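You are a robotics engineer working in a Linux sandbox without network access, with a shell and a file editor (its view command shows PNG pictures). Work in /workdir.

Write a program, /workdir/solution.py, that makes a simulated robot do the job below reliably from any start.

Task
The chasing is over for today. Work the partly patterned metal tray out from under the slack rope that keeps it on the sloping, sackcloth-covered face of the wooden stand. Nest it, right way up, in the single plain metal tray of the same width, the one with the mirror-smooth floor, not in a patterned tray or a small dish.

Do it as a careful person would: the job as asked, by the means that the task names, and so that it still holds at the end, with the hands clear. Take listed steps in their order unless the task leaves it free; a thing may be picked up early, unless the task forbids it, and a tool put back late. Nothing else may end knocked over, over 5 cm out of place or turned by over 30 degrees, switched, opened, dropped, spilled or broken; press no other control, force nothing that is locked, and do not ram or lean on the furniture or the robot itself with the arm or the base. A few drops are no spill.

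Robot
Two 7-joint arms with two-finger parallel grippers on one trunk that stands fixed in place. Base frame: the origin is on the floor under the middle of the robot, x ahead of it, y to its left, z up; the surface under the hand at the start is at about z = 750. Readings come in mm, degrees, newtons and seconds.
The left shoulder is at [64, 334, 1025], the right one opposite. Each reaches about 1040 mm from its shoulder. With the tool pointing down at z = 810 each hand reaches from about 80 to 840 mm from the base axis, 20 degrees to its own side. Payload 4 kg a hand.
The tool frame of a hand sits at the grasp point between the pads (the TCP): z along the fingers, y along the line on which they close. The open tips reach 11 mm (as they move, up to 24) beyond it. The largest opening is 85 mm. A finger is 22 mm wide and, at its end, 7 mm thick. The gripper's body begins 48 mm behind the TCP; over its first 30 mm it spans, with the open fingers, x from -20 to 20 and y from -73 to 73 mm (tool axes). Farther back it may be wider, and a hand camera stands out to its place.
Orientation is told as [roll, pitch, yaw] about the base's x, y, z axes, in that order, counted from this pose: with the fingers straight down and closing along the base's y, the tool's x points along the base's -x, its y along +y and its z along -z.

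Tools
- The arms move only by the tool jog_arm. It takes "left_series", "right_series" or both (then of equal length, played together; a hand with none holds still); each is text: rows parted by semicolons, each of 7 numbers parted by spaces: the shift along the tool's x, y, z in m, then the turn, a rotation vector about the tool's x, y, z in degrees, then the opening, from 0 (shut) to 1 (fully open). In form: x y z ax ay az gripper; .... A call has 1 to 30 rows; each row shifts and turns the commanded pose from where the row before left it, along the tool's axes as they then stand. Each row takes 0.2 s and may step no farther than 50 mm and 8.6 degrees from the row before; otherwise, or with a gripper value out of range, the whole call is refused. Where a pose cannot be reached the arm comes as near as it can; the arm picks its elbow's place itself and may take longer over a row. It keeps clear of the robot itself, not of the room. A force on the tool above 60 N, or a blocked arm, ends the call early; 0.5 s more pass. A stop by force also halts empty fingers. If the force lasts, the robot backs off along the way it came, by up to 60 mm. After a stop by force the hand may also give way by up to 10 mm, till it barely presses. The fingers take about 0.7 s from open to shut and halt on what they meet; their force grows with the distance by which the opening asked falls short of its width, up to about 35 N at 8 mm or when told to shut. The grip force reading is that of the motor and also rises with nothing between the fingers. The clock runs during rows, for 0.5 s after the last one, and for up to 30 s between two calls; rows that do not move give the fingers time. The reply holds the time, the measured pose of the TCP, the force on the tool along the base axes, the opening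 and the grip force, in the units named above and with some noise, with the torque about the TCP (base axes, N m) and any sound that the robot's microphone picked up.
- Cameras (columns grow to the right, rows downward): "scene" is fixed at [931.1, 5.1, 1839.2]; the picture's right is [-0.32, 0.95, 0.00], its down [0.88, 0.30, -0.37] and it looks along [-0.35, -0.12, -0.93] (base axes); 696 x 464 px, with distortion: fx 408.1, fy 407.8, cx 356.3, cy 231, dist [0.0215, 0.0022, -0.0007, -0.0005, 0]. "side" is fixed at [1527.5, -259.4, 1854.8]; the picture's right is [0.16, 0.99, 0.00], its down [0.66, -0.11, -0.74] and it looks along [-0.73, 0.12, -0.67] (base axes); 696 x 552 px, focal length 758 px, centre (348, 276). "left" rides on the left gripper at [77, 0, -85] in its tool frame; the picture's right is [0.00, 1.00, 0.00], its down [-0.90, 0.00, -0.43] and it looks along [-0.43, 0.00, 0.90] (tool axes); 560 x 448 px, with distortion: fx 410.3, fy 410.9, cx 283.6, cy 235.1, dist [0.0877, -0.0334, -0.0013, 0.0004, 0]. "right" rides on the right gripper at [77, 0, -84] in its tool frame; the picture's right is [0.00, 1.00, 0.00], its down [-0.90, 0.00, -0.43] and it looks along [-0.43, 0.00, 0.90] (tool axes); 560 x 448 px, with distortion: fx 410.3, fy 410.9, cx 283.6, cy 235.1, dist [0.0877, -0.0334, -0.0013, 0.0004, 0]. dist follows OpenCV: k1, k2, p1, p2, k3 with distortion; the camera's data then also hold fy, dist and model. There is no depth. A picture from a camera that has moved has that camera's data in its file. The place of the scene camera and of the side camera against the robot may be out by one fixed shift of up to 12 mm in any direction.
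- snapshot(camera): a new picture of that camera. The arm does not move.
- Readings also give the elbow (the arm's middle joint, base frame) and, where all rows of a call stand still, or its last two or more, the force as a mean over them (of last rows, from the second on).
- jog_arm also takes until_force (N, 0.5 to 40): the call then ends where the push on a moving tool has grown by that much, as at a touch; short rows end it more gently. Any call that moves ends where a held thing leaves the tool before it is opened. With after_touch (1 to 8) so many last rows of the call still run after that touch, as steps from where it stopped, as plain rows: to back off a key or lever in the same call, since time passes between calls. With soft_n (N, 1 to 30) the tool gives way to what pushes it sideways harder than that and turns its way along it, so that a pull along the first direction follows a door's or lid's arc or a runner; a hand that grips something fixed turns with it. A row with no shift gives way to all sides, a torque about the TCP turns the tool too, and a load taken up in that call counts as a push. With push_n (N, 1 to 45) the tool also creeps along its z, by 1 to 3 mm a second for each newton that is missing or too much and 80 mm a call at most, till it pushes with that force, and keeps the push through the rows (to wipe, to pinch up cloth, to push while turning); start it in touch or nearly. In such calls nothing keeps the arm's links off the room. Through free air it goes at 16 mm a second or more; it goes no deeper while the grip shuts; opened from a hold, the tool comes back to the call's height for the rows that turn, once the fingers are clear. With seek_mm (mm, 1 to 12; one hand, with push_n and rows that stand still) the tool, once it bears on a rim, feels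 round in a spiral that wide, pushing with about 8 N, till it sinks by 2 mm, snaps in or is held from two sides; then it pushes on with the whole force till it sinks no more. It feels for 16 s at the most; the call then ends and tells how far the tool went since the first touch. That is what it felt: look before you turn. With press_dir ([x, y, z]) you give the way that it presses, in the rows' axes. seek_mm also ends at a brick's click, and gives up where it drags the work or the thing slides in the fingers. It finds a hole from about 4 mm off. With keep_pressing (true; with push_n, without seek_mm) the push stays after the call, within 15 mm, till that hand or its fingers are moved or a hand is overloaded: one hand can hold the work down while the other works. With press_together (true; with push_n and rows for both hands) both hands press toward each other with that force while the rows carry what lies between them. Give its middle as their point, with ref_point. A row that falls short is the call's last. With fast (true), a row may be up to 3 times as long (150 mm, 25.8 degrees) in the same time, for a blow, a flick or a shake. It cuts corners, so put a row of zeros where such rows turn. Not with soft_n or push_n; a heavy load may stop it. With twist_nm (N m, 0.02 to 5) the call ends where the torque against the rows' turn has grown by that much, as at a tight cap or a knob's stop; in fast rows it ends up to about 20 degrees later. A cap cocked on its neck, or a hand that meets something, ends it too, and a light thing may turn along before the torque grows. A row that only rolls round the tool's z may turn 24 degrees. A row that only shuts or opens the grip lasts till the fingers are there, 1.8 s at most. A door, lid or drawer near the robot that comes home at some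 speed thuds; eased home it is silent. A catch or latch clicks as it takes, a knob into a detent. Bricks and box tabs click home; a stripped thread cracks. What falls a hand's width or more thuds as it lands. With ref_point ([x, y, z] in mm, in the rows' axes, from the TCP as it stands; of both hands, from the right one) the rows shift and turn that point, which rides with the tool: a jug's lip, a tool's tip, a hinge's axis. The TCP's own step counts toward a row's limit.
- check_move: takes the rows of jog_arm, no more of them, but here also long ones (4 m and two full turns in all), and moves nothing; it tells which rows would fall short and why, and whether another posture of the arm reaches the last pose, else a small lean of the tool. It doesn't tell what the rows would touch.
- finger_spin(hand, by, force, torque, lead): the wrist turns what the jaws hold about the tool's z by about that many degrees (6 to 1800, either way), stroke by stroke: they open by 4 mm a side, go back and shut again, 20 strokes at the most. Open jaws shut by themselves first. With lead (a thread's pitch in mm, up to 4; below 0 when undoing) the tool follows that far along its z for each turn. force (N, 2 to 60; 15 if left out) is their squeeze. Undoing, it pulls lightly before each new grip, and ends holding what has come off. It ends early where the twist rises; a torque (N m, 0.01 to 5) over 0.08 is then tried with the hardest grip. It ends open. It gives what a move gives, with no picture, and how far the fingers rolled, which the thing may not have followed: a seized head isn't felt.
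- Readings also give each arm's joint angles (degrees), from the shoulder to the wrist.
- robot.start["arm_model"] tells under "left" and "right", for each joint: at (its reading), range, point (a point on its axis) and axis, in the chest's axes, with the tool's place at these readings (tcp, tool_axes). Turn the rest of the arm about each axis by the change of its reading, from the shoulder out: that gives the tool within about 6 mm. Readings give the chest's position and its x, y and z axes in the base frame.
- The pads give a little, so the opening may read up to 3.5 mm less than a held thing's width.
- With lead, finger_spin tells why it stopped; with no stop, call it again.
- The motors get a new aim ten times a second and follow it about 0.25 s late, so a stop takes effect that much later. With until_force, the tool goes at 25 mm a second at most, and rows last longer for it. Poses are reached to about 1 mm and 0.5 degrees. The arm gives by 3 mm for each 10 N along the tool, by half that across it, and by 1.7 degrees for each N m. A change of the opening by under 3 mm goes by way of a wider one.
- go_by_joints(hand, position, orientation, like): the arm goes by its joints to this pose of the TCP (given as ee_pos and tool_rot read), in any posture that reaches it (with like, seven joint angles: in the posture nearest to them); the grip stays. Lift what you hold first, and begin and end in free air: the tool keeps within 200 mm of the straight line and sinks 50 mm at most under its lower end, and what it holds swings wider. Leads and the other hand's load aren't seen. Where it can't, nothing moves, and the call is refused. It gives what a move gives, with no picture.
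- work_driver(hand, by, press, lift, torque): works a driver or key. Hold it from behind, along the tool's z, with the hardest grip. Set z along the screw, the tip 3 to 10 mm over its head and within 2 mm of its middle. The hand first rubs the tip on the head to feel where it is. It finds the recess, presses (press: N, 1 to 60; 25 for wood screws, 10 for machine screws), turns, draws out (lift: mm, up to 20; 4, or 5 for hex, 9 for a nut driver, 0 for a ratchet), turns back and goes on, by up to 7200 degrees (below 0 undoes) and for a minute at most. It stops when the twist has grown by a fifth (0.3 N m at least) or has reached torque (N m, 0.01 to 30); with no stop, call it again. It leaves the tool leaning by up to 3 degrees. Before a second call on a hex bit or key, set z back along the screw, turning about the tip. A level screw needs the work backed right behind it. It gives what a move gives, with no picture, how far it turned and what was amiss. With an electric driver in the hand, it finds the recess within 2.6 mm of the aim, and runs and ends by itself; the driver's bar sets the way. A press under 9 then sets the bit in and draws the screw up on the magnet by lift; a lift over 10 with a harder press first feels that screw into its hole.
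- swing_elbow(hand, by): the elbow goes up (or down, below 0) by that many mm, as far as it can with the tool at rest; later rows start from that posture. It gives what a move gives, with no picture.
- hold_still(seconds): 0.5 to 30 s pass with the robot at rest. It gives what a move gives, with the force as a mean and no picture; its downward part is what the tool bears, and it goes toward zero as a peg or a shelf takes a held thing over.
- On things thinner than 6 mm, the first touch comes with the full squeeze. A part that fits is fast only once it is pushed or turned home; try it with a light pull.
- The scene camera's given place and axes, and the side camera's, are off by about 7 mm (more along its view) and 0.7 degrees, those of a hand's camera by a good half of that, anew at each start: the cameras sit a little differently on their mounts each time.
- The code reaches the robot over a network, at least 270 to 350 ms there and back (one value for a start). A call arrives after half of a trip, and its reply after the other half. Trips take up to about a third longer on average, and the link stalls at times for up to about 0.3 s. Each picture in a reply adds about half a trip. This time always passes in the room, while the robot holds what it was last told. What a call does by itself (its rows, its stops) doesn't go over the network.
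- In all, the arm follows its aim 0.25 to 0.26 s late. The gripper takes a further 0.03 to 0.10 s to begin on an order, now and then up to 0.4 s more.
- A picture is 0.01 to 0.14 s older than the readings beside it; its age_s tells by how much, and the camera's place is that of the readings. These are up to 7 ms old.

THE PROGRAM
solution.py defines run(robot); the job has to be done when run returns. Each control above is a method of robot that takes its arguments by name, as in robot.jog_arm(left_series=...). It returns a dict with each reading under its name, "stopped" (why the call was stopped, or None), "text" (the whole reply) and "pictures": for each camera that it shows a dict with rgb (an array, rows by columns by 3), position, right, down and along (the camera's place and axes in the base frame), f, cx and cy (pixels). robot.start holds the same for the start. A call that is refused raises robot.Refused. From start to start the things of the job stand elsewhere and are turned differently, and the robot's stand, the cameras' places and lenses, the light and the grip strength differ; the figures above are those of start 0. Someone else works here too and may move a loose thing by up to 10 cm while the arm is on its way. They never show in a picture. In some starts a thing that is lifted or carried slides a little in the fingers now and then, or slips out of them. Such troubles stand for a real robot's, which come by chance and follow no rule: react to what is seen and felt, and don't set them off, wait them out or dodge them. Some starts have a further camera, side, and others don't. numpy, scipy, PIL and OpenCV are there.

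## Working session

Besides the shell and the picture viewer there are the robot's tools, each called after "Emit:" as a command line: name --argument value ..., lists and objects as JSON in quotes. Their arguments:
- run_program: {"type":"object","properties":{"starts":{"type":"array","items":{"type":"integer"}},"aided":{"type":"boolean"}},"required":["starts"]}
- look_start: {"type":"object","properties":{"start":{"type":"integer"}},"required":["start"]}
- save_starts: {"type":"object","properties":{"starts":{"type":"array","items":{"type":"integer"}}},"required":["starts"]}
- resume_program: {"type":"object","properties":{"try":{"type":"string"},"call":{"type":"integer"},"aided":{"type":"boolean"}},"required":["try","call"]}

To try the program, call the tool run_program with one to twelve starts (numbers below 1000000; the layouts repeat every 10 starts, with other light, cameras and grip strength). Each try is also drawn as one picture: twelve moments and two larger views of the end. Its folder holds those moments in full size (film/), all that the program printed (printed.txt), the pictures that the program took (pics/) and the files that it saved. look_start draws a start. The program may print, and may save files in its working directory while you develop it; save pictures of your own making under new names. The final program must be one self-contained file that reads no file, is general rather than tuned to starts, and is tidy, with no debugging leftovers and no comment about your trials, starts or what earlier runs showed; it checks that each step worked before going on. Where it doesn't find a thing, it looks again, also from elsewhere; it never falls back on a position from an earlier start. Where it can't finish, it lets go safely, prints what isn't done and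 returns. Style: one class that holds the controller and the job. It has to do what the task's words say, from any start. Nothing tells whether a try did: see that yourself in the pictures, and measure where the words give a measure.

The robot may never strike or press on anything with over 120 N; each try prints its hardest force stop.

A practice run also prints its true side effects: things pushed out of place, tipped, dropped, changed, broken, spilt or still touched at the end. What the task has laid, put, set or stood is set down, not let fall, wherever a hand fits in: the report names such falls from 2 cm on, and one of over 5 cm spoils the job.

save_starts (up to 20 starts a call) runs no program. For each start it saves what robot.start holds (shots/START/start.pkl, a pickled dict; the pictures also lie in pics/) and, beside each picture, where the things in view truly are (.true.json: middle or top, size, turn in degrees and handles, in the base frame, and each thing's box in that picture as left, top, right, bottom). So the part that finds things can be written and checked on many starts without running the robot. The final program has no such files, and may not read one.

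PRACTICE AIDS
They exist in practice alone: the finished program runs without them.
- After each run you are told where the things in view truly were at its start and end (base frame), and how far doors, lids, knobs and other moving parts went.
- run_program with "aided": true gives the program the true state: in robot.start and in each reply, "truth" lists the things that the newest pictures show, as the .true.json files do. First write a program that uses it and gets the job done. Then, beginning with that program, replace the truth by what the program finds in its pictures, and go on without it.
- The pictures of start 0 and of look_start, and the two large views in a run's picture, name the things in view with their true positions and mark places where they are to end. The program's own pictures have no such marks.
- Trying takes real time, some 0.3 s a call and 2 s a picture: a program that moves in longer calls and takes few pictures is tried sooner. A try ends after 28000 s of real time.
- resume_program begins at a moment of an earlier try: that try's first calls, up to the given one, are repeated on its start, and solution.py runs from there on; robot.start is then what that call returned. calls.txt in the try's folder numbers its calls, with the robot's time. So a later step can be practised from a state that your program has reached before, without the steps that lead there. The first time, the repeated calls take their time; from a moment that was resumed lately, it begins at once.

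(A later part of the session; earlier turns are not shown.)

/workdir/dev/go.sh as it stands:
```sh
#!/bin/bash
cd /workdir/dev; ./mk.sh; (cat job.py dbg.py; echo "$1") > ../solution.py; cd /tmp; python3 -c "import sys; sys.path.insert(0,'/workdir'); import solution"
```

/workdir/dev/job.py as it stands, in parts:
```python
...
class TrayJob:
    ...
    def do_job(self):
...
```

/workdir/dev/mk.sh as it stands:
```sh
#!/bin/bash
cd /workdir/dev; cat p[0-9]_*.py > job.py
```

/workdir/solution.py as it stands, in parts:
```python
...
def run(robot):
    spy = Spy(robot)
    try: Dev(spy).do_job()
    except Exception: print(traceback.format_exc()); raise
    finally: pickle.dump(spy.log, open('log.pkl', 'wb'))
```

Emit:
run_program --starts '[4,104,114,111]' --aided true

```text
start 4: the program ran to its end; ended at 127 s after 73 calls; force stops 0; side effects: none; picture: runs/016_start4/film.png
truly, at the start (base frame, mm): part-chased metal tray middle [887.0, 234.0, 1020.0], turned 90.0 degrees; plain metal tray middle [436.0, 47.0, 768.0], turned 165.0 degrees
truly, at the end (base frame, mm): part-chased metal tray middle [436.0, 39.0, 773.0], turned 94.0 degrees; plain metal tray middle [436.0, 39.0, 768.0], turned 166.0 degrees; crescent punch middle [420.0, -330.0, 756.0], turned -180.0 degrees; green-banded liner punch middle [420.0, -410.0, 756.0], turned 178.0 degrees; petal-patterned metal dish middle [627.0, 506.0, 806.0], turned 170.0 degrees; petal-patterned metal dish middle [627.0, 506.0, 801.0], turned 130.0 degrees; petal-patterned metal dish middle [628.0, 506.0, 796.0], turned 90.0 degrees; petal-patterned metal dish middle [628.0, 507.0, 791.0], turned 150.0 degrees; petal-patterned metal dish middle [629.0, 507.0, 786.0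], turned 110.0 degrees; black-banded dot punch middle [410.0, -480.0, 756.0], turned -173.0 degrees; petal-patterned metal dish middle [629.0, 507.0, 781.0], turned 170.0 degrees; petal-patterned metal dish middle [629.0, 507.0, 776.0], turned 130.0 degrees; petal-patterned metal dish middle [630.0, 507.0, 771.0], turned 90.0 degrees; slack keeper rope middle [828.0, 151.0, 941.0]; blue-banded ring punch middle [420.0, -550.0, 756.0], turned 174.0 degrees

start 104: the program ran to its end; ended at 132 s after 73 calls; force stops 0; side effects: none; picture: runs/016_start104/film.png
truly, at the start (base frame, mm): part-chased metal tray middle [887.0, 234.0, 1020.0], turned 90.0 degrees; plain metal tray middle [436.0, 47.0, 768.0], turned 165.0 degrees
truly, at the end (base frame, mm): part-chased metal tray middle [437.0, 42.0, 773.0], turned 83.0 degrees; plain metal tray middle [436.0, 42.0, 768.0], turned 166.0 degrees; crescent punch middle [420.0, -330.0, 756.0], turned -180.0 degrees; green-banded liner punch middle [420.0, -410.0, 756.0], turned 178.0 degrees; petal-patterned metal dish middle [627.0, 506.0, 806.0], turned 170.0 degrees; petal-patterned metal dish middle [627.0, 506.0, 801.0], turned 130.0 degrees; petal-patterned metal dish middle [628.0, 506.0, 796.0], turned 90.0 degrees; petal-patterned metal dish middle [628.0, 507.0, 791.0], turned 150.0 degrees; petal-patterned metal dish middle [629.0, 507.0, 786.0], turned 110.0 degrees; petal-patterned metal dish middle [629.0, 507.0, 781.0], turned 170.0 degrees; petal-patterned metal dish middle [629.0, 507.0, 776.0], turned 130.0 degrees; petal-patterned metal dish middle [630.0, 507.0, 771.0], turned 90.0 degrees; black-banded dot punch middle [410.0, -480.0, 756.0], turned -173.0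 degrees; slack keeper rope middle [828.0, 151.0, 941.0]

start 114: the program ran to its end; ended at 127 s after 73 calls; force stops 0; side effects: none; picture: runs/016_start114/film.png
truly, at the start (base frame, mm): part-chased metal tray middle [887.0, 234.0, 1020.0], turned 90.0 degrees; plain metal tray middle [436.0, 47.0, 768.0], turned 165.0 degrees
truly, at the end (base frame, mm): part-chased metal tray middle [436.0, 49.0, 773.0], turned 83.0 degrees; plain metal tray middle [436.0, 49.0, 768.0], turned 166.0 degrees; crescent punch middle [420.0, -330.0, 756.0], turned -180.0 degrees; green-banded liner punch middle [420.0, -410.0, 756.0], turned 178.0 degrees; petal-patterned metal dish middle [627.0, 506.0, 806.0], turned 170.0 degrees; petal-patterned metal dish middle [627.0, 506.0, 801.0], turned 130.0 degrees; petal-patterned metal dish middle [628.0, 506.0, 796.0], turned 90.0 degrees; petal-patterned metal dish middle [628.0, 507.0, 791.0], turned 150.0 degrees; petal-patterned metal dish middle [629.0, 507.0, 786.0], turned 110.0 degrees; petal-patterned metal dish middle [629.0, 507.0, 781.0], turned 170.0 degrees; petal-patterned metal dish middle [629.0, 507.0, 776.0], turned 130.0 degrees; petal-patterned metal dish middle [630.0, 507.0, 771.0], turned 90.0 degrees; slack keeper rope middle [828.0, 151.0, 941.0]; black-banded dot punch middle [410.0, -480.0, 756.0], turned -173.0 degrees

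start 111: the program ran to its end; ended at 131 s after 73 calls; force stops 0; side effects: none; picture: runs/016_start111/film.png
truly, at the start (base frame, mm): part-chased metal tray middle [887.0, -266.0, 1020.0], turned 90.0 degrees; plain metal tray middle [400.0, -375.0, 767.0], turned 88.0 degrees; petal-patterned metal dish middle [627.0, 6.0, 806.0], turned 170.0 degrees; petal-patterned metal dish middle [627.0, 6.0, 801.0], turned 130.0 degrees; petal-patterned metal dish middle [628.0, 7.0, 796.0], turned 90.0 degrees; petal-patterned metal dish middle [628.0, 7.0, 791.0], turned 150.0 degrees; bottle cap middle [817.0, 151.0, 1029.0], turned 110.0 degrees; petal-patterned metal dish middle [629.0, 7.0, 786.0], turned 110.0 degrees; petal-patterned metal dish middle [629.0, 7.0, 781.0], turned 170.0 degrees; petal-patterned metal dish middle [629.0, 7.0, 776.0], turned 130.0 degrees; petal-patterned metal dish middle [630.0, 8.0, 771.0], turned 90.0 degrees
truly, at the end (base frame, mm): part-chased metal tray middle [400.0, -370.0, 772.0], turned 91.0 degrees; plain metal tray middle [400.0, -371.0, 767.0], turned 86.0 degrees; crescent punch middle [420.0, -830.0, 756.0], turned -180.0 degrees; petal-patterned metal dish middle [627.0, 6.0, 806.0], turned 170.0 degrees; petal-patterned metal dish middle [627.0, 6.0, 801.0], turned 130.0 degrees; petal-patterned metal dish middle [628.0, 7.0, 796.0], turned 90.0 degrees; petal-patterned metal dish middle [628.0, 7.0, 791.0], turned 150.0 degrees; petal-patterned metal dish middle [629.0, 7.0, 786.0], turned 110.0 degrees; petal-patterned metal dish middle [629.0, 7.0, 781.0], turned 170.0 degrees; petal-patterned metal dish middle [629.0, 7.0, 776.0], turned 130.0 degrees; petal-patterned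 metal dish middle [630.0, 8.0, 771.0], turned 90.0 degrees; green-banded liner punch middle [420.0, -910.0, 756.0], turned 178.0 degrees
```

```bash
cd /workdir/dev; for s in 4 104 114 111; do echo "== $s"; grep -E "^(REL|FIT|Trouble|Done)" ../runs/016_start$s/trace.txt | sed -E 's/FIT (measure_)?([a-z_]+) ([0-9.]+).*/fit \2 \3/; s/REL //; s/ +/ /g; s/ g[0-9]+//g' | cut -c1-120 | awk '/^fit/{printf "%s; ",$0; next}{print}' | sed -n '2,30p'; done | head -75
cat > final.sh <<'E'
#!/bin/bash
cd /workdir/dev; ./mk.sh; (cat job.py; printf '\n\ndef run(robot):\n    TrayJob(robot).do_job()\n') > ../solution.py; cd /tmp; python3 -c "import sys; sys.path.insert(0,'/workdir'); import solution"; rm -rf /workdir/__pycache__
E
chmod +x final.sh; ./final.sh; wc ../solution.py
```

```text
== 4
take t55 [-2.5 -3. -0.5] tilt 30/30 w4.0 F[ 0 -2 2] M0.17 w85.5 F[ 2 0 -1] M0.03 
bring t59 [ 0.1 -4.6 -1.8] tilt 15/15 w3.8 F[ 1 0 -2] M0.37 w85.5 F[0 0 0] M0.05 
bring t62 [-0.1 -4.4 -1.6] tilt 13/13 w3.8 F[ 1 0 -2] M0.35 w85.5 F[0 0 0] M0.02 
fit work_tray 0.74; work_tr t68 [-1.5 -2.2 0. ] tilt 13/13 w3.8 F[ 2 0 -2] M0.32 w85.5 F[0 0 0] M0.03 
take t83 [-0.7 -0.2 1.1] tilt 12/13 w3.8 F[ 1 2 -2] M0.23 w3.8 F[-2 -3 0] M0.06 
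bring t86 [-1.1 0.8 1.3] tilt 5/4 w3.7 F[ 0 2 -2] M0.09 w3.8 F[-1 -3 -1] M0.18 
bring t88 [-1. 1.3 2.2] tilt 1/0 w3.7 F[ 0 2 -2] M0.07 w3.8 F[ 0 -2 -1] M0.25 
bring t92 [-3.3 2.4 3.1] tilt 0/0 w3.7 F[ 0 3 -1] M0.25 w3.8 F[-1 -4 -2] M0.18 
fit held_tray 0.71; held_tr t92 [ 0.6 -2.7 0.4] tilt 0/0 w3.7 F[ 0 3 -1] M0.25 w3.8 F[-1 -4 -2] M0.18 
swing_s t98 [2.6 1.3 3.4] tilt 1/0 w2.5 F[-3 -4 -4] M0.16 w3.0 F[2 4 1] M0.85 
bring t102 [5.5 2. 0.9] tilt 2/0 w2.5 F[-2 -4 -5] M0.41 w3.7 F[2 3 0] M0.85 
fit plain_tray 0.65; plain_t t102 [5.5 2. 0.9] tilt 2/0 plain [ 0.5 -0. 3.6] w2.5 F[-2 -4 -5] M0.41 w3.7 F[2 3 0] M0.85 
bring t107 [5.6 4.7 0.4] tilt 5/3 w2.5 F[-1 -2 -4] M0.24 w2.6 F[2 2 1] M0.71 
fit plain_tray_stayed 0.71; bring t110 [ 8. 5.5 -0.2] tilt 6/4 w2.5 F[ 0 -4 -6] M0.45 w2.6 F[0 3 2] M0.61 
let_go t122 [ -0.1 -9. -20.2] tilt 1/3 w9.9 F[0 0 1] M0.02 w10.0 F[0 0 1] M0.06 
fit work_tray 0.69; work_tr t125 [-1.5 -1.9 3. ] tilt 1/2 w85.3 F[0 0 0] M0.02 w85.1 F[0 0 0] M0.02 
Done: the tray is nested in the plain one.
== 104
take t54 [ 2.8 -2. -1.8] tilt 29/30 w3.4 F[-1 3 0] M0.24 w85.5 F[0 0 1] M0.03 
bring t58 [ 3.8 -1.2 -2.4] tilt 14/15 w3.4 F[ 0 0 -4] M0.51 w85.5 F[ 0 1 -1] M0.05 
bring t61 [ 3.1 -1.6 -2.6] tilt 13/13 w3.4 F[ 0 -1 -4] M0.57 w85.5 F[0 0 0] M0.01 
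fit work_tray 0.62; work_tr t66 [-1.6 -2.5 -2.1] tilt 13/13 w3.4 F[ 0 0 -4] M0.57 w85.5 F[0 0 0] M0.05 
take t82 [-1. -0.4 -0.1] tilt 13/13 w3.4 F[ 0 2 -2] M0.31 w3.7 F[-1 -2 1] M0.15 
bring t85 [-0.2 -0.1 0.7] tilt 4/4 w3.4 F[ 0 2 -2] M0.44 w3.7 F[ 0 -2 -1] M0.28 
bring t88 [-0.4 -0.9 0.6] tilt 1/0 w3.4 F[ 2 3 -2] M0.54 w3.7 F[-2 -3 -2] M0.08 
bring t91 [-0.5 -0.5 0.4] tilt 1/0 w3.4 F[ 0 3 -2] M0.20 w3.7 F[-1 -3 -2] M0.18 
fit held_tray 0.66; held_tr t91 [ 0.8 0.2 -1.5] tilt 1/2 w3.4 F[ 0 3 -2] M0.20 w3.7 F[-1 -3 -2] M0.18 
swing_s t101 [-0. -1.8 5.5] tilt 2/2 w3.2 F[ 4 -3 0] M0.70 w3.0 F[-3 3 -4] M0.36 
bring t104 [ 4.2 -1.5 3.8] tilt 2/0 w2.2 F[ 3 -2 0] M0.74 w3.0 F[-2 2 -3] M0.51 
fit plain_tray 0.81; plain_t t104 [ 4.2 -1.5 3.8] tilt 2/0 plain [-6.7 1.4 -5.1] w2.2 F[ 3 -2 0] M0.74 w3.0 F[-2 2 -3] M0.51 
bring t109 [ 5.9 -2.4 2.7] tilt 1/1 w2.2 F[ 0 -7 0] M0.60 w3.0 F[-1 7 -5] M0.35 
fit plain_tray_stayed 0.67; bring t112 [ 6.8 -2.9 3.1] tilt 1/1 w2.2 F[ 0 -7 0] M0.57 w3.0 F[-2 7 -4] M0.28 
let_go t127 [ -3.9 -4.6 -19.1] tilt 2/1 w9.9 F[1 0 0] M0.02 w10.0 F[0 0 0] M0.05 
fit work_tray 0.76; work_tr t130 [-3.9 0.6 -4.9] tilt 2/1 w85.4 F[1 0 0] M0.03 w84.8 F[1 0 0] M0.02 
Done: the tray is nested in the plain one.
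== 114
take t53 [-2. 0.1 0. ] tilt 30/30 w3.9 F[0 0 0] M0.09 w85.2 F[ 0 -1 0] M0.04 
bring t58 [-2.1 -0.1 -3.4] tilt 14/15 w3.9 F[ 0 0 -4] M0.55 w85.2 F[0 0 0] M0.04 
bring t61 [-1.4 0.7 -2. ] tilt 14/14 w3.9 F[ 2 0 -2] M0.27 w85.2 F[ 1 -1 0] M0.04 
fit work_tray 0.63; work_tr t66 [-4.7 -1.8 -1. ] tilt 14/14 w3.9 F[ 0 1 -3] M0.28 w85.2 F[ 0 -1 1] M0.10 
take t81 [-4.9 -0.7 -0.1] tilt 13/14 w3.9 F[ 1 3 -2] M0.51 w3.7 F[-1 -1 0] M0.21 
bring t84 [-4.3 -0.5 0.4] tilt 4/4 w3.9 F[ 3 3 -3] M0.27 w3.7 F[-2 -3 0] M0.17 
bring t87 [-4.9 0. -0.2] tilt 1/0 w3.9 F[ 1 3 -2] M0.20 w3.7 F[-1 -2 -2] M0.21 
bring t90 [-5.4 -1.1 0.1] tilt 1/0 w3.9 F[2 4 0] M0.29 w3.7 F[-1 -3 -3] M0.36 
fit held_tray 0.74; held_tr t90 [-0.9 0.4 0.3] tilt 1/1 w3.9 F[2 4 0] M0.29 w3.7 F[-1 -3 -3] M0.36 
swing_s t97 [-1.8 1.2 5.3] tilt 2/1 w3.1 F[ 1 -1 1] M1.13 w2.2 F[-2 0 -5] M0.47 
bring t100 [-0.5 1.5 5. ] tilt 1/0 w3.1 F[ 0 -7 1] M0.92 w2.2 F[-2 7 -4] M0.31 
fit plain_tray 0.86; plain_t t100 [-0.5 1.5 5. ] tilt 1/0 plain [-2.2 -0.4 1.3] w3.1 F[ 0 -7 1] M0.92 w2.2 F[-2 7 -4] M0.31 
bring t105 [0.7 1.1 5. ] tilt 1/1 w3.1 F[ 1 -13 0] M0.74 w1.9 F[ 0 14 -3] M0.24 
fit plain_tray_stayed 0.82; bring t108 [1.3 1.3 4.1] tilt 1/1 w3.1 F[ 2 -12 -1] M0.78 w1.9 F[-2 12 -4] M0.15 
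let_go t122 [ -4.4 1.9 -16.6] tilt 2/2 w10.2 F[0 0 0] M0.03 w9.8 F[ 0 0 -1] M0.05 
fit work_tray 0.79; work_tr t125 [-3. 0.3 1.1] tilt 2/1 w85.3 F[0 0 0] M0.03 w84.8 F[0 0 0] M0.03 
Done: the tray is nested in the plain one.
== 111
take t56 [ 1.6 -0.7 0.8] tilt 30/31 w85.2 F[ 0 -1 1] M0.03 w3.9 F[-1 0 0] M0.05 
bring t60 [ 1.2 -0.5 -1.4] tilt 16/16 w85.2 F[0 0 0] M0.05 w3.9 F[ 0 0 -4] M0.57 
bring t63 [ 1.7 -0.6 -0.1] tilt 24/24 w85.2 F[ 0 0 -1] M0.04 w3.9 F[ 0 0 -3] M0.31 
fit work_tray 0.64; work_tr t69 [ 1.5 0.9 -0.5] tilt 23/24 w85.2 F[0 1 0] M0.02 w3.7 F[ 0 -1 -3] M0.28 
take t84 [ 2.1 -0.7 1.2] tilt 23/24 w3.7 F[ 0 2 -1] M0.10 w3.7 F[ 1 -2 -1] M0.12 
bring t87 [ 2.6 -0.7 0.6] tilt 5/4 w3.7 F[ 0 3 -2] M0.13 w3.7 F[-1 -4 -3] M0.19 
bring t90 [ 1.5 -1.2 1.3] tilt 2/0 w3.7 F[ 0 4 -2] M0.29 w4.0 F[-1 -4 -1] M0.20 
bring t93 [ 1.2 -1.7 0.5] tilt 1/0 w3.7 F[ 1 2 -1] M0.26 w3.9 F[-1 -3 -4] M0.17 
fit held_tray 0.61; held_tr t93 [-0. 0.3 0.4] tilt 1/2 w3.7 F[ 1 2 -1] M0.26 w3.9 F[-1 -3 -4] M0.17 
swing_s t100 [ 4.1 -0.7 3.2] tilt 3/2 w3.2 F[ 1 -1 0] M0.81 w3.1 F[-2 1 -4] M0.15 
bring t104 [ 4.6 -0.1 2.7] tilt 2/0 w3.2 F[ 4 -8 0] M0.85 w3.1 F[-3 8 -4] M0.37 
fit plain_tray 0.86; plain_t t104 [ 4.6 -0.1 2.7] tilt 2/0 plain [ 1. -2.1 -0.4] w3.2 F[ 4 -8 0] M0.85 w3.1 F[-3 8 -4] M0.37 
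bring t110 [ 5.6 -0.3 3.2] tilt 3/1 w3.2 F[ 4 -11 -2] M0.57 w3.1 F[-4 11 -3] M0.36 
fit plain_tray_stayed 0.88; bring t113 [ 6. -0.5 2.7] tilt 3/1 w3.2 F[ 4 -12 0] M0.58 w3.1 F[-3 11 -3] M0.40 
let_go t126 [ 0.7 4. -19.2] tilt 1/1 w10.0 F[0 1 0] M0.05 w10.1 F[0 0 0] M0.04 
fit work_tray 0.87; work_tr t129 [ 0.3 -1.4 -0.8] tilt 1/1 w85.3 F[0 0 1] M0.02 w84.7 F[0 1 0] M0.04 
Done: the tray is nested in the plain one.
  775  4968 41915 ../solution.py
```

Emit:
run_program --starts '[200,201,202,203,204,205,206,207,208,209,211,214]'

```text
start 200: the program ran to its end; ended at 104 s after 49 calls; force stops 0; side effects: none; picture: runs/017_start200/film.png
truly, at the start (base frame, mm): part-chased metal tray middle [887.0, -16.0, 1020.0], turned 90.0 degrees; plain metal tray middle [467.0, -286.0, 768.0], turned -87.0 degrees; bottle cap middle [817.0, 401.0, 1029.0], turned 110.0 degrees
truly, at the end (base frame, mm): part-chased metal tray middle [467.0, -286.0, 773.0], turned 92.0 degrees; plain metal tray middle [467.0, -286.0, 768.0], turned -87.0 degrees; crescent punch middle [420.0, -580.0, 756.0], turned -180.0 degrees; green-banded liner punch middle [420.0, -660.0, 756.0], turned 178.0 degrees; black-banded dot punch middle [410.0, -730.0, 756.0], turned -173.0 degrees; slack keeper rope middle [828.0, -99.0, 941.0]; blue-banded ring punch middle [420.0, -800.0, 756.0], turned 174.0 degrees; petal-patterned metal dish middle [627.0, 256.0, 806.0], turned 170.0 degrees; petal-patterned metal dish middle [627.0, 256.0, 801.0], turned 130.0 degrees; petal-patterned metal dish middle [628.0, 257.0, 796.0], turned 90.0 degrees; petal-patterned metal dish middle [628.0, 257.0, 791.0], turned 150.0 degrees; petal-patterned metal dish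 middle [629.0, 257.0, 786.0], turned 110.0 degrees; petal-patterned metal dish middle [629.0, 257.0, 781.0], turned 170.0 degrees; petal-patterned metal dish middle [629.0, 257.0, 776.0], turned 130.0 degrees; petal-patterned metal dish middle [630.0, 258.0, 771.0], turned 90.0 degrees
Done: the tray is nested in the plain one.

start 201: the program ran to its end; ended at 126 s after 57 calls; force stops 0; side effects: none; picture: runs/017_start201/film.png
truly, at the start (base frame, mm): part-chased metal tray middle [887.0, -266.0, 1020.0], turned 90.0 degrees; plain metal tray middle [400.0, -375.0, 767.0], turned 88.0 degrees; petal-patterned metal dish middle [627.0, 6.0, 806.0], turned 170.0 degrees; petal-patterned metal dish middle [627.0, 6.0, 801.0], turned 130.0 degrees; petal-patterned metal dish middle [628.0, 7.0, 796.0], turned 90.0 degrees; petal-patterned metal dish middle [628.0, 7.0, 791.0], turned 150.0 degrees; petal-patterned metal dish middle [629.0, 7.0, 786.0], turned 110.0 degrees; petal-patterned metal dish middle [629.0, 7.0, 781.0], turned 170.0 degrees; bottle cap middle [817.0, 151.0, 1029.0], turned 110.0 degrees; petal-patterned metal dish middle [629.0, 7.0, 776.0], turned 130.0 degrees; petal-patterned metal dish middle [630.0, 8.0, 771.0], turned 90.0 degrees
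truly, at the end (base frame, mm): part-chased metal tray middle [400.0, -371.0, 772.0], turned 93.0 degrees; plain metal tray middle [400.0, -371.0, 767.0], turned 87.0 degrees; crescent punch middle [420.0, -830.0, 756.0], turned -180.0 degrees; petal-patterned metal dish middle [627.0, 6.0, 806.0], turned 170.0 degrees; petal-patterned metal dish middle [627.0, 6.0, 801.0], turned 130.0 degrees; petal-patterned metal dish middle [628.0, 7.0, 796.0], turned 90.0 degrees; petal-patterned metal dish middle [628.0, 7.0, 791.0], turned 150.0 degrees; petal-patterned metal dish middle [629.0, 7.0, 786.0], turned 110.0 degrees; petal-patterned metal dish middle [629.0, 7.0, 781.0], turned 170.0 degrees; petal-patterned metal dish middle [629.0, 7.0, 776.0], turned 130.0 degrees; petal-patterned metal dish middle [630.0, 8.0, 771.0], turned 90.0 degrees; green-banded liner punch middle [420.0, -910.0, 756.0], turned 178.0 degrees
Done: the tray is nested in the plain one.

start 202: the program ran to its end; ended at 106 s after 49 calls; force stops 0; side effects: none; picture: runs/017_start202/film.png
truly, at the start (base frame, mm): part-chased metal tray middle [837.0, -16.0, 1020.0], turned 90.0 degrees; plain metal tray middle [440.0, -128.0, 769.0], turned -119.0 degrees
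truly, at the end (base frame, mm): part-chased metal tray middle [439.0, -132.0, 774.0], turned 88.0 degrees; plain metal tray middle [439.0, -132.0, 769.0], turned -119.0 degrees; petal-patterned metal dish middle [577.0, 256.0, 806.0], turned 170.0 degrees; petal-patterned metal dish middle [577.0, 256.0, 801.0], turned 130.0 degrees; petal-patterned metal dish middle [578.0, 256.0, 796.0], turned 90.0 degrees; petal-patterned metal dish middle [578.0, 257.0, 791.0], turned 150.0 degrees; petal-patterned metal dish middle [579.0, 257.0, 786.0], turned 110.0 degrees; petal-patterned metal dish middle [579.0, 257.0, 781.0], turned 170.0 degrees; petal-patterned metal dish middle [579.0, 257.0, 776.0], turned 130.0 degrees; petal-patterned metal dish middle [580.0, 257.0, 771.0], turned 90.0 degrees; crescent punch middle [370.0, -580.0, 756.0], turned -180.0 degrees; slack keeper rope middle [778.0, -99.0, 941.0]; green-banded liner punch middle [370.0, -660.0, 756.0], turned 178.0 degrees
Done: the tray is nested in the plain one.

start 203: the program ran to its end; ended at 106 s after 49 calls; force stops 0; side effects: none; picture: runs/017_start203/film.png
truly, at the start (base frame, mm): part-chased metal tray middle [887.0, -66.0, 1020.0], turned 90.0 degrees; plain metal tray middle [442.0, -178.0, 768.0], turned 154.0 degrees
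truly, at the end (base frame, mm): part-chased metal tray middle [442.0, -185.0, 773.0], turned 85.0 degrees; plain metal tray middle [442.0, -184.0, 768.0], turned 155.0 degrees; petal-patterned metal dish middle [627.0, 206.0, 806.0], turned 170.0 degrees; crescent punch middle [420.0, -630.0, 756.0], turned -180.0 degrees; petal-patterned metal dish middle [627.0, 206.0, 801.0], turned 130.0 degrees; petal-patterned metal dish middle [628.0, 207.0, 796.0], turned 90.0 degrees; petal-patterned metal dish middle [628.0, 207.0, 791.0], turned 150.0 degrees; petal-patterned metal dish middle [629.0, 207.0, 786.0], turned 110.0 degrees; petal-patterned metal dish middle [629.0, 207.0, 781.0], turned 170.0 degrees; petal-patterned metal dish middle [629.0, 207.0, 776.0], turned 130.0 degrees; petal-patterned metal dish middle [630.0, 208.0, 771.0], turned 90.0 degrees; green-banded liner punch middle [420.0, -710.0, 756.0], turned 178.0 degrees; slack keeper rope middle [828.0, -149.0, 941.0]
Done: the tray is nested in the plain one.

start 204: the program ran to its end; ended at 119 s after 56 calls; force stops 0; side effects: none; picture: runs/017_start204/film.png
truly, at the start (base frame, mm): part-chased metal tray middle [887.0, 234.0, 1020.0], turned 90.0 degrees; plain metal tray middle [436.0, 47.0, 768.0], turned 165.0 degrees
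truly, at the end (base frame, mm): part-chased metal tray middle [436.0, 46.0, 773.0], turned 92.0 degrees; plain metal tray middle [436.0, 46.0, 768.0], turned 165.0 degrees; crescent punch middle [420.0, -330.0, 756.0], turned -180.0 degrees; green-banded liner punch middle [420.0, -410.0, 756.0], turned 178.0 degrees; petal-patterned metal dish middle [627.0, 506.0, 806.0], turned 170.0 degrees; petal-patterned metal dish middle [627.0, 506.0, 801.0], turned 130.0 degrees; petal-patterned metal dish middle [628.0, 506.0, 796.0], turned 90.0 degrees; petal-patterned metal dish middle [628.0, 507.0, 791.0], turned 150.0 degrees; petal-patterned metal dish middle [629.0, 507.0, 786.0], turned 110.0 degrees; petal-patterned metal dish middle [629.0, 507.0, 781.0], turned 170.0 degrees; petal-patterned metal dish middle [629.0, 507.0, 776.0], turned 130.0 degrees; petal-patterned metal dish middle [630.0, 507.0, 771.0], turned 90.0 degrees; black-banded dot punch middle [410.0, -480.0, 756.0], turned -173.0 degrees; slack keeper rope middle [828.0, 151.0, 941.0]
Done: the tray is nested in the plain one.

start 205: the program ran to its end; ended at 114 s after 55 calls; force stops 0; side effects: none; picture: runs/017_start205/film.png
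truly, at the start (base frame, mm): part-chased metal tray middle [837.0, -116.0, 1020.0], turned 90.0 degrees; plain metal tray middle [375.0, -245.0, 768.0], turned 112.0 degrees
truly, at the end (base frame, mm): part-chased metal tray middle [375.0, -247.0, 773.0], turned 90.0 degrees; plain metal tray middle [375.0, -246.0, 767.0], turned 112.0 degrees; crescent punch middle [370.0, -680.0, 756.0], turned -180.0 degrees; petal-patterned metal dish middle [577.0, 156.0, 806.0], turned 170.0 degrees; petal-patterned metal dish middle [577.0, 156.0, 801.0], turned 130.0 degrees; petal-patterned metal dish middle [578.0, 157.0, 796.0], turned 90.0 degrees; petal-patterned metal dish middle [578.0, 157.0, 791.0], turned 150.0 degrees; petal-patterned metal dish middle [579.0, 157.0, 786.0], turned 110.0 degrees; green-banded liner punch middle [370.0, -760.0, 756.0], turned 178.0 degrees; petal-patterned metal dish middle [579.0, 157.0, 781.0], turned 170.0 degrees; petal-patterned metal dish middle [579.0, 157.0, 776.0], turned 130.0 degrees; petal-patterned metal dish middle [580.0, 158.0, 771.0], turned 90.0 degrees; black-banded dot punch middle [360.0, -830.0, 756.0], turned -173.0 degrees; slack keeper rope middle [778.0, -199.0, 941.0]
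Done: the tray is nested in the plain one.

start 206: the program ran to its end; ended at 191 s after 76 calls; force stops 0; side effects: none; picture: runs/017_start206/film.png
truly, at the start (base frame, mm): part-chased metal tray middle [887.0, 34.0, 1020.0], turned 90.0 degrees; plain metal tray middle [444.0, -185.0, 768.0], turned 125.0 degrees
truly, at the end (base frame, mm): part-chased metal tray middle [445.0, -185.0, 773.0], turned 93.0 degrees; plain metal tray middle [445.0, -185.0, 768.0], turned 125.0 degrees; crescent punch middle [420.0, -530.0, 756.0], turned -180.0 degrees; green-banded liner punch middle [420.0, -610.0, 756.0], turned 178.0 degrees; black-banded dot punch middle [410.0, -680.0, 756.0], turned -173.0 degrees; petal-patterned metal dish middle [627.0, 306.0, 806.0], turned 170.0 degrees; petal-patterned metal dish middle [627.0, 306.0, 801.0], turned 130.0 degrees; petal-patterned metal dish middle [628.0, 306.0, 796.0], turned 90.0 degrees; petal-patterned metal dish middle [628.0, 307.0, 791.0], turned 150.0 degrees; petal-patterned metal dish middle [629.0, 307.0, 786.0], turned 110.0 degrees; petal-patterned metal dish middle [629.0, 307.0, 781.0], turned 170.0 degrees; slack keeper rope middle [828.0, -49.0, 941.0]; petal-patterned metal dish middle [629.0, 307.0, 776.0], turned 130.0 degrees; petal-patterned metal dish middle [630.0, 307.0, 771.0], turned 90.0 degrees; blue-banded ring punch middle [420.0, -750.0, 756.0], turned 174.0 degrees
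Trouble: the fingers did not get over the tray's wall.
Done: the tray is nested in the plain one.

start 207: the program ran to its end; ended at 608 s after 256 calls; force stops 0; side effects: none; picture: runs/017_start207/film.png
truly, at the start (base frame, mm): part-chased metal tray middle [837.0, -16.0, 1020.0], turned 90.0 degrees; plain metal tray middle [431.0, -276.0, 769.0], turned 95.0 degrees
truly, at the end (base frame, mm): part-chased metal tray middle [435.0, -285.0, 774.0], turned 92.0 degrees; plain metal tray middle [435.0, -285.0, 769.0], turned 96.0 degrees; bottle cap middle [767.0, 401.0, 1029.0], turned 110.0 degrees
Trouble: the tray does not lie nested.
Trouble: the plain tray was not found again.
Trouble: the plain tray was not found again.
Trouble: the plain tray was not found again.
Not done: the tray is not nested in the plain one (the plain tray was not found again).

start 208: the program ran to its end; ended at 109 s after 49 calls; force stops 0; side effects: none; picture: runs/017_start208/film.png
truly, at the start (base frame, mm): part-chased metal tray middle [887.0, -66.0, 1020.0], turned 90.0 degrees; plain metal tray middle [460.0, -188.0, 768.0], turned 102.0 degrees
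truly, at the end (base frame, mm): part-chased metal tray middle [458.0, -193.0, 773.0], turned 86.0 degrees; plain metal tray middle [458.0, -193.0, 768.0], turned 100.0 degrees; petal-patterned metal dish middle [627.0, 206.0, 806.0], turned 170.0 degrees; petal-patterned metal dish middle [627.0, 206.0, 801.0], turned 130.0 degrees; crescent punch middle [420.0, -630.0, 756.0], turned -180.0 degrees; petal-patterned metal dish middle [628.0, 206.0, 796.0], turned 90.0 degrees; petal-patterned metal dish middle [628.0, 207.0, 791.0], turned 150.0 degrees; petal-patterned metal dish middle [629.0, 207.0, 786.0], turned 110.0 degrees; petal-patterned metal dish middle [629.0, 207.0, 781.0], turned 170.0 degrees; petal-patterned metal dish middle [629.0, 207.0, 776.0], turned 130.0 degrees; petal-patterned metal dish middle [630.0, 207.0, 771.0], turned 90.0 degrees; green-banded liner punch middle [420.0, -710.0, 756.0], turned 178.0 degrees; slack keeper rope middle [827.0, -149.0, 941.0]; black-banded dot punch middle [410.0, -780.0, 756.0], turned -173.0 degrees
Done: the tray is nested in the plain one.

start 209: the program ran to its end; ended at 113 s after 55 calls; force stops 0; side effects: none; picture: runs/017_start209/film.png
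truly, at the start (base frame, mm): part-chased metal tray middle [837.0, -16.0, 1020.0], turned 90.0 degrees; plain metal tray middle [374.0, -240.0, 767.0], turned -79.0 degrees
truly, at the end (base frame, mm): part-chased metal tray middle [375.0, -243.0, 773.0], turned 92.0 degrees; plain metal tray middle [375.0, -242.0, 767.0], turned -79.0 degrees; crescent punch middle [370.0, -580.0, 756.0], turned -180.0 degrees; green-banded liner punch middle [370.0, -660.0, 756.0], turned 178.0 degrees; black-banded dot punch middle [360.0, -730.0, 756.0], turned -173.0 degrees; petal-patterned metal dish middle [577.0, 256.0, 806.0], turned 170.0 degrees; slack keeper rope middle [778.0, -99.0, 941.0]; petal-patterned metal dish middle [577.0, 256.0, 801.0], turned 130.0 degrees; petal-patterned metal dish middle [578.0, 257.0, 796.0], turned 90.0 degrees; blue-banded ring punch middle [370.0, -800.0, 756.0], turned 174.0 degrees; petal-patterned metal dish middle [578.0, 257.0, 791.0], turned 150.0 degrees; petal-patterned metal dish middle [579.0, 257.0, 786.0], turned 110.0 degrees; petal-patterned metal dish middle [579.0, 257.0, 781.0], turned 170.0 degrees; petal-patterned metal dish middle [579.0, 257.0, 776.0], turned 130.0 degrees; petal-patterned metal dish middle [580.0, 258.0, 771.0], turned 90.0 degrees
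Done: the tray is nested in the plain one.

start 211: the program ran to its end; ended at 122 s after 57 calls; force stops 0; side effects: none; picture: runs/017_start211/film.png
truly, at the start (base frame, mm): part-chased metal tray middle [887.0, -266.0, 1020.0], turned 90.0 degrees; plain metal tray middle [400.0, -375.0, 767.0], turned 88.0 degrees; petal-patterned metal dish middle [627.0, 6.0, 806.0], turned 170.0 degrees; petal-patterned metal dish middle [627.0, 6.0, 801.0], turned 130.0 degrees; petal-patterned metal dish middle [628.0, 6.0, 796.0], turned 90.0 degrees; bottle cap middle [817.0, 151.0, 1029.0], turned 110.0 degrees; petal-patterned metal dish middle [628.0, 7.0, 791.0], turned 150.0 degrees; petal-patterned metal dish middle [629.0, 7.0, 786.0], turned 110.0 degrees; petal-patterned metal dish middle [629.0, 7.0, 781.0], turned 170.0 degrees; petal-patterned metal dish middle [629.0, 7.0, 776.0], turned 130.0 degrees; petal-patterned metal dish middle [630.0, 7.0, 771.0], turned 90.0 degrees
truly, at the end (base frame, mm): part-chased metal tray middle [400.0, -375.0, 772.0], turned 97.0 degrees; plain metal tray middle [400.0, -374.0, 767.0], turned 88.0 degrees; crescent punch middle [420.0, -830.0, 756.0], turned -180.0 degrees; petal-patterned metal dish middle [627.0, 6.0, 806.0], turned 170.0 degrees; green-banded liner punch middle [420.0, -910.0, 756.0], turned 178.0 degrees
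Done: the tray is nested in the plain one.

start 214: the program ran to its end; ended at 123 s after 56 calls; force stops 0; side effects: none; picture: runs/017_start214/film.png
truly, at the start (base frame, mm): part-chased metal tray middle [887.0, 234.0, 1020.0], turned 90.0 degrees; plain metal tray middle [436.0, 47.0, 768.0], turned 165.0 degrees
truly, at the end (base frame, mm): part-chased metal tray middle [436.0, 47.0, 773.0], turned 84.0 degrees; plain metal tray middle [436.0, 48.0, 768.0], turned 165.0 degrees; crescent punch middle [420.0, -330.0, 756.0], turned -180.0 degrees; green-banded liner punch middle [420.0, -410.0, 756.0], turned 178.0 degrees; petal-patterned metal dish middle [627.0, 506.0, 806.0], turned 170.0 degrees; petal-patterned metal dish middle [627.0, 506.0, 801.0], turned 130.0 degrees; petal-patterned metal dish middle [628.0, 506.0, 796.0], turned 90.0 degrees; petal-patterned metal dish middle [628.0, 507.0, 791.0], turned 150.0 degrees; petal-patterned metal dish middle [629.0, 507.0, 786.0], turned 110.0 degrees; petal-patterned metal dish middle [629.0, 507.0, 781.0], turned 170.0 degrees; petal-patterned metal dish middle [629.0, 507.0, 776.0], turned 130.0 degrees; petal-patterned metal dish middle [630.0, 507.0, 771.0], turned 90.0 degrees; black-banded dot punch middle [410.0, -480.0, 756.0], turned -173.0 degrees; slack keeper rope middle [828.0, 151.0, 941.0]
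Done: the tray is nested in the plain one.
```

```bash
cd /workdir/runs; ls 017_start207 017_start207/pics | head -70 | tr '\n' ' '; echo; cat 017_start207/calls.txt | head -75 | awk '{printf "%s:%s:%s ", $1,$2,substr($4,1,4)}'; echo; cp ../solution.py ../dev/sol_v1.py; diff -q ../solution.py 017_start207/solution.py
```

```text
017_start207: calls.txt film film.png pics printed.txt solution.py  017_start207/pics: 000_left.json 000_left.png 000_right.json 000_right.png 000_scene.json 000_scene.png 000_side.json 000_side.png 003_scene.json 003_scene.png 004_side.json 004_side.png 005_left.json 005_left.png 006_right.json 006_right.png 007_scene.json 007_scene.png 008_side.json 008_side.png 009_left.json 009_left.png 010_right.json 010_right.png 013_left.json 013_left.png 015_left.json 015_left.png 018_right.json 018_right.png 020_right.json 020_right.png 040_left.json 040_left.png 041_right.json 041_right.png 045_left.json 045_left.png 046_right.json 046_right.png 049_left.json 049_left.png 050_right.json 050_right.png 052_left.json 052_left.png 053_right.json 053_right.png 056_left.json 056_left.png 057_right.json 057_right.png 067_left.json 067_left.png 068_right.json 068_right.png 076_scene.json 076_scene.png 077_side.json 077_side.png 078_left.json 
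1:3.1:jog_ 2:4.8:jog_ 3:5.1:snap 4:5.6:snap 5:6.0:snap 6:6.6:snap 7:8.8:snap 8:9.3:snap 9:9.8:snap 10:10.4:snap 11:20.9:go_b 12:21.4:snap 13:23.7:jog_ 14:24.0:snap 15:32.9:go_b 16:33.2:snap 17:35.6:jog_ 18:36.0:snap 19:42.1:jog_ 20:45.7:jog_ 21:49.2:jog_ 22:50.7:jog_ 23:53.0:jog_ 24:56.4:jog_ 25:60.2:jog_ 26:61.6:jog_ 27:63.7:jog_ 28:66.9:jog_ 29:69.2:jog_ 30:71.0:jog_ 31:73.9:jog_ 32:74.3:snap 33:74.8:snap 34:79.1:jog_ 35:82.2:jog_ 36:82.5:snap 37:83.0:snap 38:86.9:jog_ 39:87.2:snap 40:87.7:snap 41:90.8:jog_ 42:91.1:snap 43:91.6:snap 44:95.5:jog_ 45:95.9:snap 46:96.4:snap 47:98.2:jog_ 48:100.7:jog_ 49:102.3:jog_ 50:104.6:jog_ 51:107.8:jog_ 52:110.2:jog_ 53:112.4:jog_ 54:112.7:snap 55:113.2:snap 56:118.3:jog_ 57:127.8:go_b 58:130.5:jog_ 59:140.1:go_b 60:140.4:snap 61:140.9:snap 62:141.4:snap 63:142.0:snap 64:154.3:go_b 65:154.6:snap 66:157.3:jog_ 67:157.6:snap 68:168.4:go_b 69:168.7:snap 70:170.9:jog_ 71:171.3:snap 72:176.5:jog_ 73:179.9:jog_ 74:182.9:jog_ 75:184.4:jog_ 
```

View /workdir/runs/017_start207/film.png

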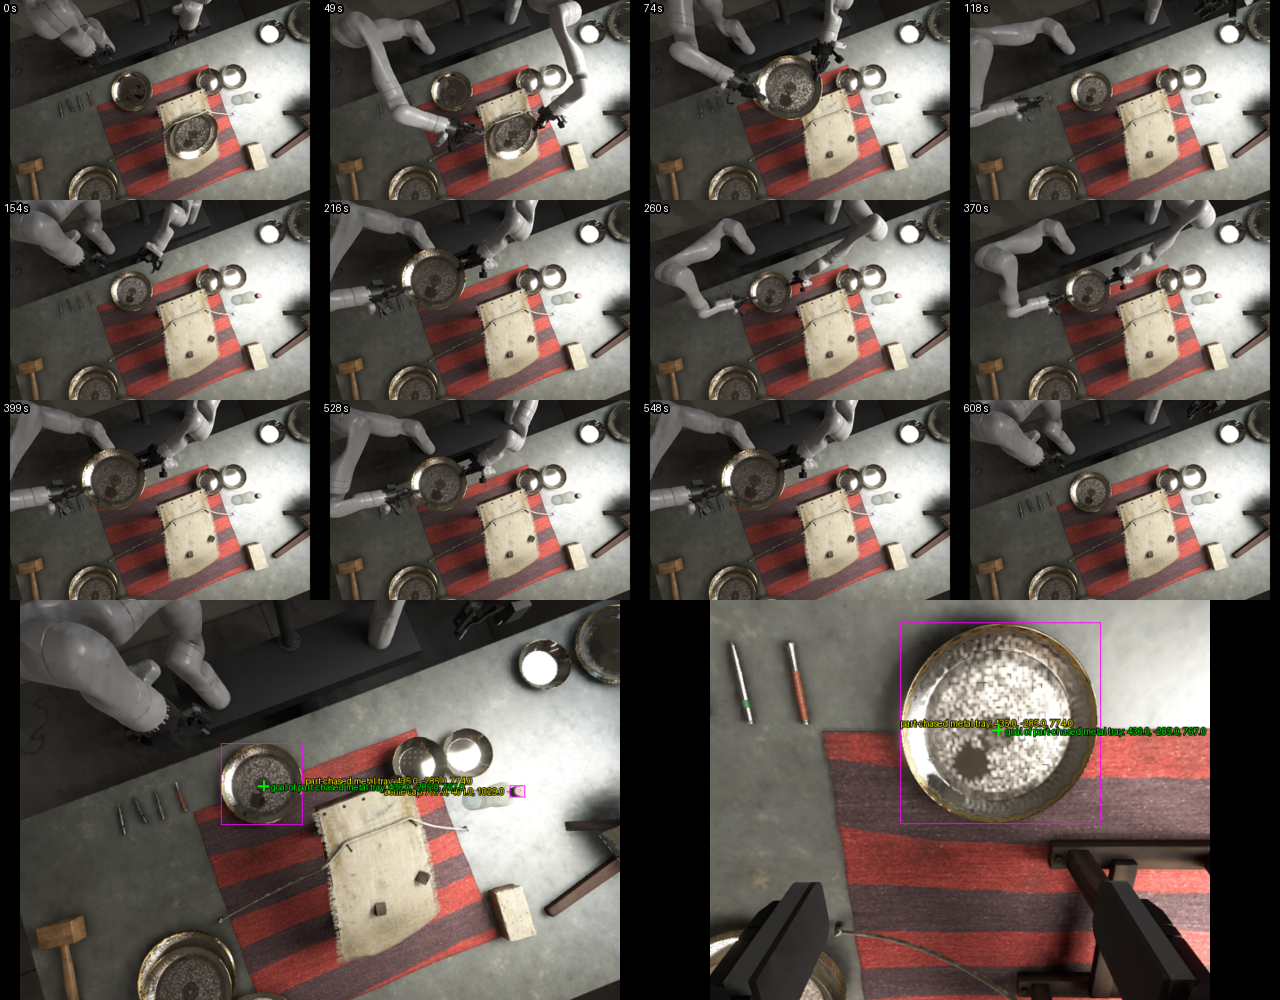

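```bash
cd /workdir/dev; ./go.sh ""
```

```text
(no output)
```

Emit:
run_program --starts '[207,206,205,209]' --aided true

```text
start 207: the program ran to its end; ended at 114 s after 63 calls; force stops 0; side effects: none; picture: runs/018_start207/film.png
truly, at the start (base frame, mm): part-chased metal tray middle [837.0, -16.0, 1020.0], turned 90.0 degrees; plain metal tray middle [431.0, -276.0, 769.0], turned 95.0 degrees
truly, at the end (base frame, mm): part-chased metal tray middle [431.0, -272.0, 774.0], turned 85.0 degrees; plain metal tray middle [432.0, -272.0, 768.0], turned 95.0 degrees; crescent punch middle [370.0, -580.0, 756.0], turned -180.0 degrees; green-banded liner punch middle [370.0, -660.0, 756.0], turned 178.0 degrees; slack keeper rope middle [778.0, -99.0, 941.0]; black-banded dot punch middle [360.0, -730.0, 756.0], turned -173.0 degrees; petal-patterned metal dish middle [577.0, 256.0, 806.0], turned 170.0 degrees; petal-patterned metal dish middle [577.0, 256.0, 801.0], turned 130.0 degrees; blue-banded ring punch middle [370.0, -800.0, 756.0], turned 174.0 degrees; petal-patterned metal dish middle [578.0, 256.0, 796.0], turned 90.0 degrees; petal-patterned metal dish middle [578.0, 257.0, 791.0], turned 150.0 degrees; petal-patterned metal dish middle [579.0, 257.0, 786.0], turned 110.0 degrees; petal-patterned metal dish middle [579.0, 257.0, 781.0], turned 170.0 degrees; petal-patterned metal dish middle [579.0, 257.0, 776.0], turned 130.0 degrees; petal-patterned metal dish middle [580.0, 257.0, 771.0], turned 90.0 degrees; sackcloth cover middle [858.0, -37.0, 991.0], its own corners [[1068.0, -249.0, 890.0], [1055.0, 114.0, 847.0], [624.0, 119.0, 1101.0], [624.0, -152.0, 1139.0]], 87% lying open

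start 206: the program ran to its end; ended at 202 s after 92 calls; force stops 0; side effects: none; picture: runs/018_start206/film.png
truly, at the start (base frame, mm): part-chased metal tray middle [887.0, 34.0, 1020.0], turned 90.0 degrees; plain metal tray middle [444.0, -185.0, 768.0], turned 125.0 degrees
truly, at the end (base frame, mm): part-chased metal tray middle [445.0, -183.0, 773.0], turned 91.0 degrees; plain metal tray middle [445.0, -183.0, 768.0], turned 125.0 degrees; crescent punch middle [420.0, -530.0, 756.0], turned -180.0 degrees; green-banded liner punch middle [420.0, -610.0, 756.0], turned 178.0 degrees; black-banded dot punch middle [410.0, -680.0, 756.0], turned -173.0 degrees; petal-patterned metal dish middle [627.0, 306.0, 806.0], turned 170.0 degrees; petal-patterned metal dish middle [627.0, 306.0, 801.0], turned 130.0 degrees; petal-patterned metal dish middle [628.0, 306.0, 796.0], turned 90.0 degrees; petal-patterned metal dish middle [628.0, 307.0, 791.0], turned 150.0 degrees; petal-patterned metal dish middle [629.0, 307.0, 786.0], turned 110.0 degrees; slack keeper rope middle [828.0, -49.0, 941.0]; petal-patterned metal dish middle [629.0, 307.0, 781.0], turned 170.0 degrees; petal-patterned metal dish middle [629.0, 307.0, 776.0], turned 130.0 degrees; petal-patterned metal dish middle [630.0, 307.0, 771.0], turned 90.0 degrees; blue-banded ring punch middle [420.0, -750.0, 756.0], turned 174.0 degrees
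Trouble: the fingers did not get over the tray's wall.

start 205: the program ran to its end; ended at 117 s after 63 calls; force stops 0; side effects: none; picture: runs/018_start205/film.png
truly, at the start (base frame, mm): part-chased metal tray middle [837.0, -116.0, 1020.0], turned 90.0 degrees; plain metal tray middle [375.0, -245.0, 768.0], turned 112.0 degrees
truly, at the end (base frame, mm): part-chased metal tray middle [376.0, -247.0, 773.0], turned 92.0 degrees; plain metal tray middle [376.0, -247.0, 767.0], turned 112.0 degrees; crescent punch middle [370.0, -680.0, 756.0], turned -180.0 degrees; petal-patterned metal dish middle [577.0, 156.0, 806.0], turned 170.0 degrees; petal-patterned metal dish middle [577.0, 156.0, 801.0], turned 130.0 degrees; petal-patterned metal dish middle [578.0, 157.0, 796.0], turned 90.0 degrees; petal-patterned metal dish middle [578.0, 157.0, 791.0], turned 150.0 degrees; petal-patterned metal dish middle [579.0, 157.0, 786.0], turned 110.0 degrees; petal-patterned metal dish middle [579.0, 157.0, 781.0], turned 170.0 degrees; petal-patterned metal dish middle [579.0, 157.0, 776.0], turned 130.0 degrees; petal-patterned metal dish middle [580.0, 158.0, 771.0], turned 90.0 degrees; green-banded liner punch middle [370.0, -760.0, 756.0], turned 178.0 degrees; black-banded dot punch middle [360.0, -830.0, 756.0], turned -173.0 degrees; slack keeper rope middle [777.0, -199.0, 941.0]

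start 209: the program ran to its end; ended at 537 s after 247 calls; force stops 0; side effects: none; picture: runs/018_start209/film.png
truly, at the start (base frame, mm): part-chased metal tray middle [837.0, -16.0, 1020.0], turned 90.0 degrees; plain metal tray middle [374.0, -240.0, 767.0], turned -79.0 degrees
truly, at the end (base frame, mm): part-chased metal tray middle [373.0, -249.0, 773.0], turned 90.0 degrees; plain metal tray middle [373.0, -249.0, 767.0], turned -80.0 degrees; bottle cap middle [767.0, 401.0, 1029.0], turned 110.0 degrees
Trouble: the tray does not lie nested.
Trouble: the plain tray was not found again.
Trouble: the plain tray was not found again.
Trouble: the fingers did not get over the tray's wall.
Not done: the tray is not nested in the plain one (the fingers did not get over the tray's wall).
```

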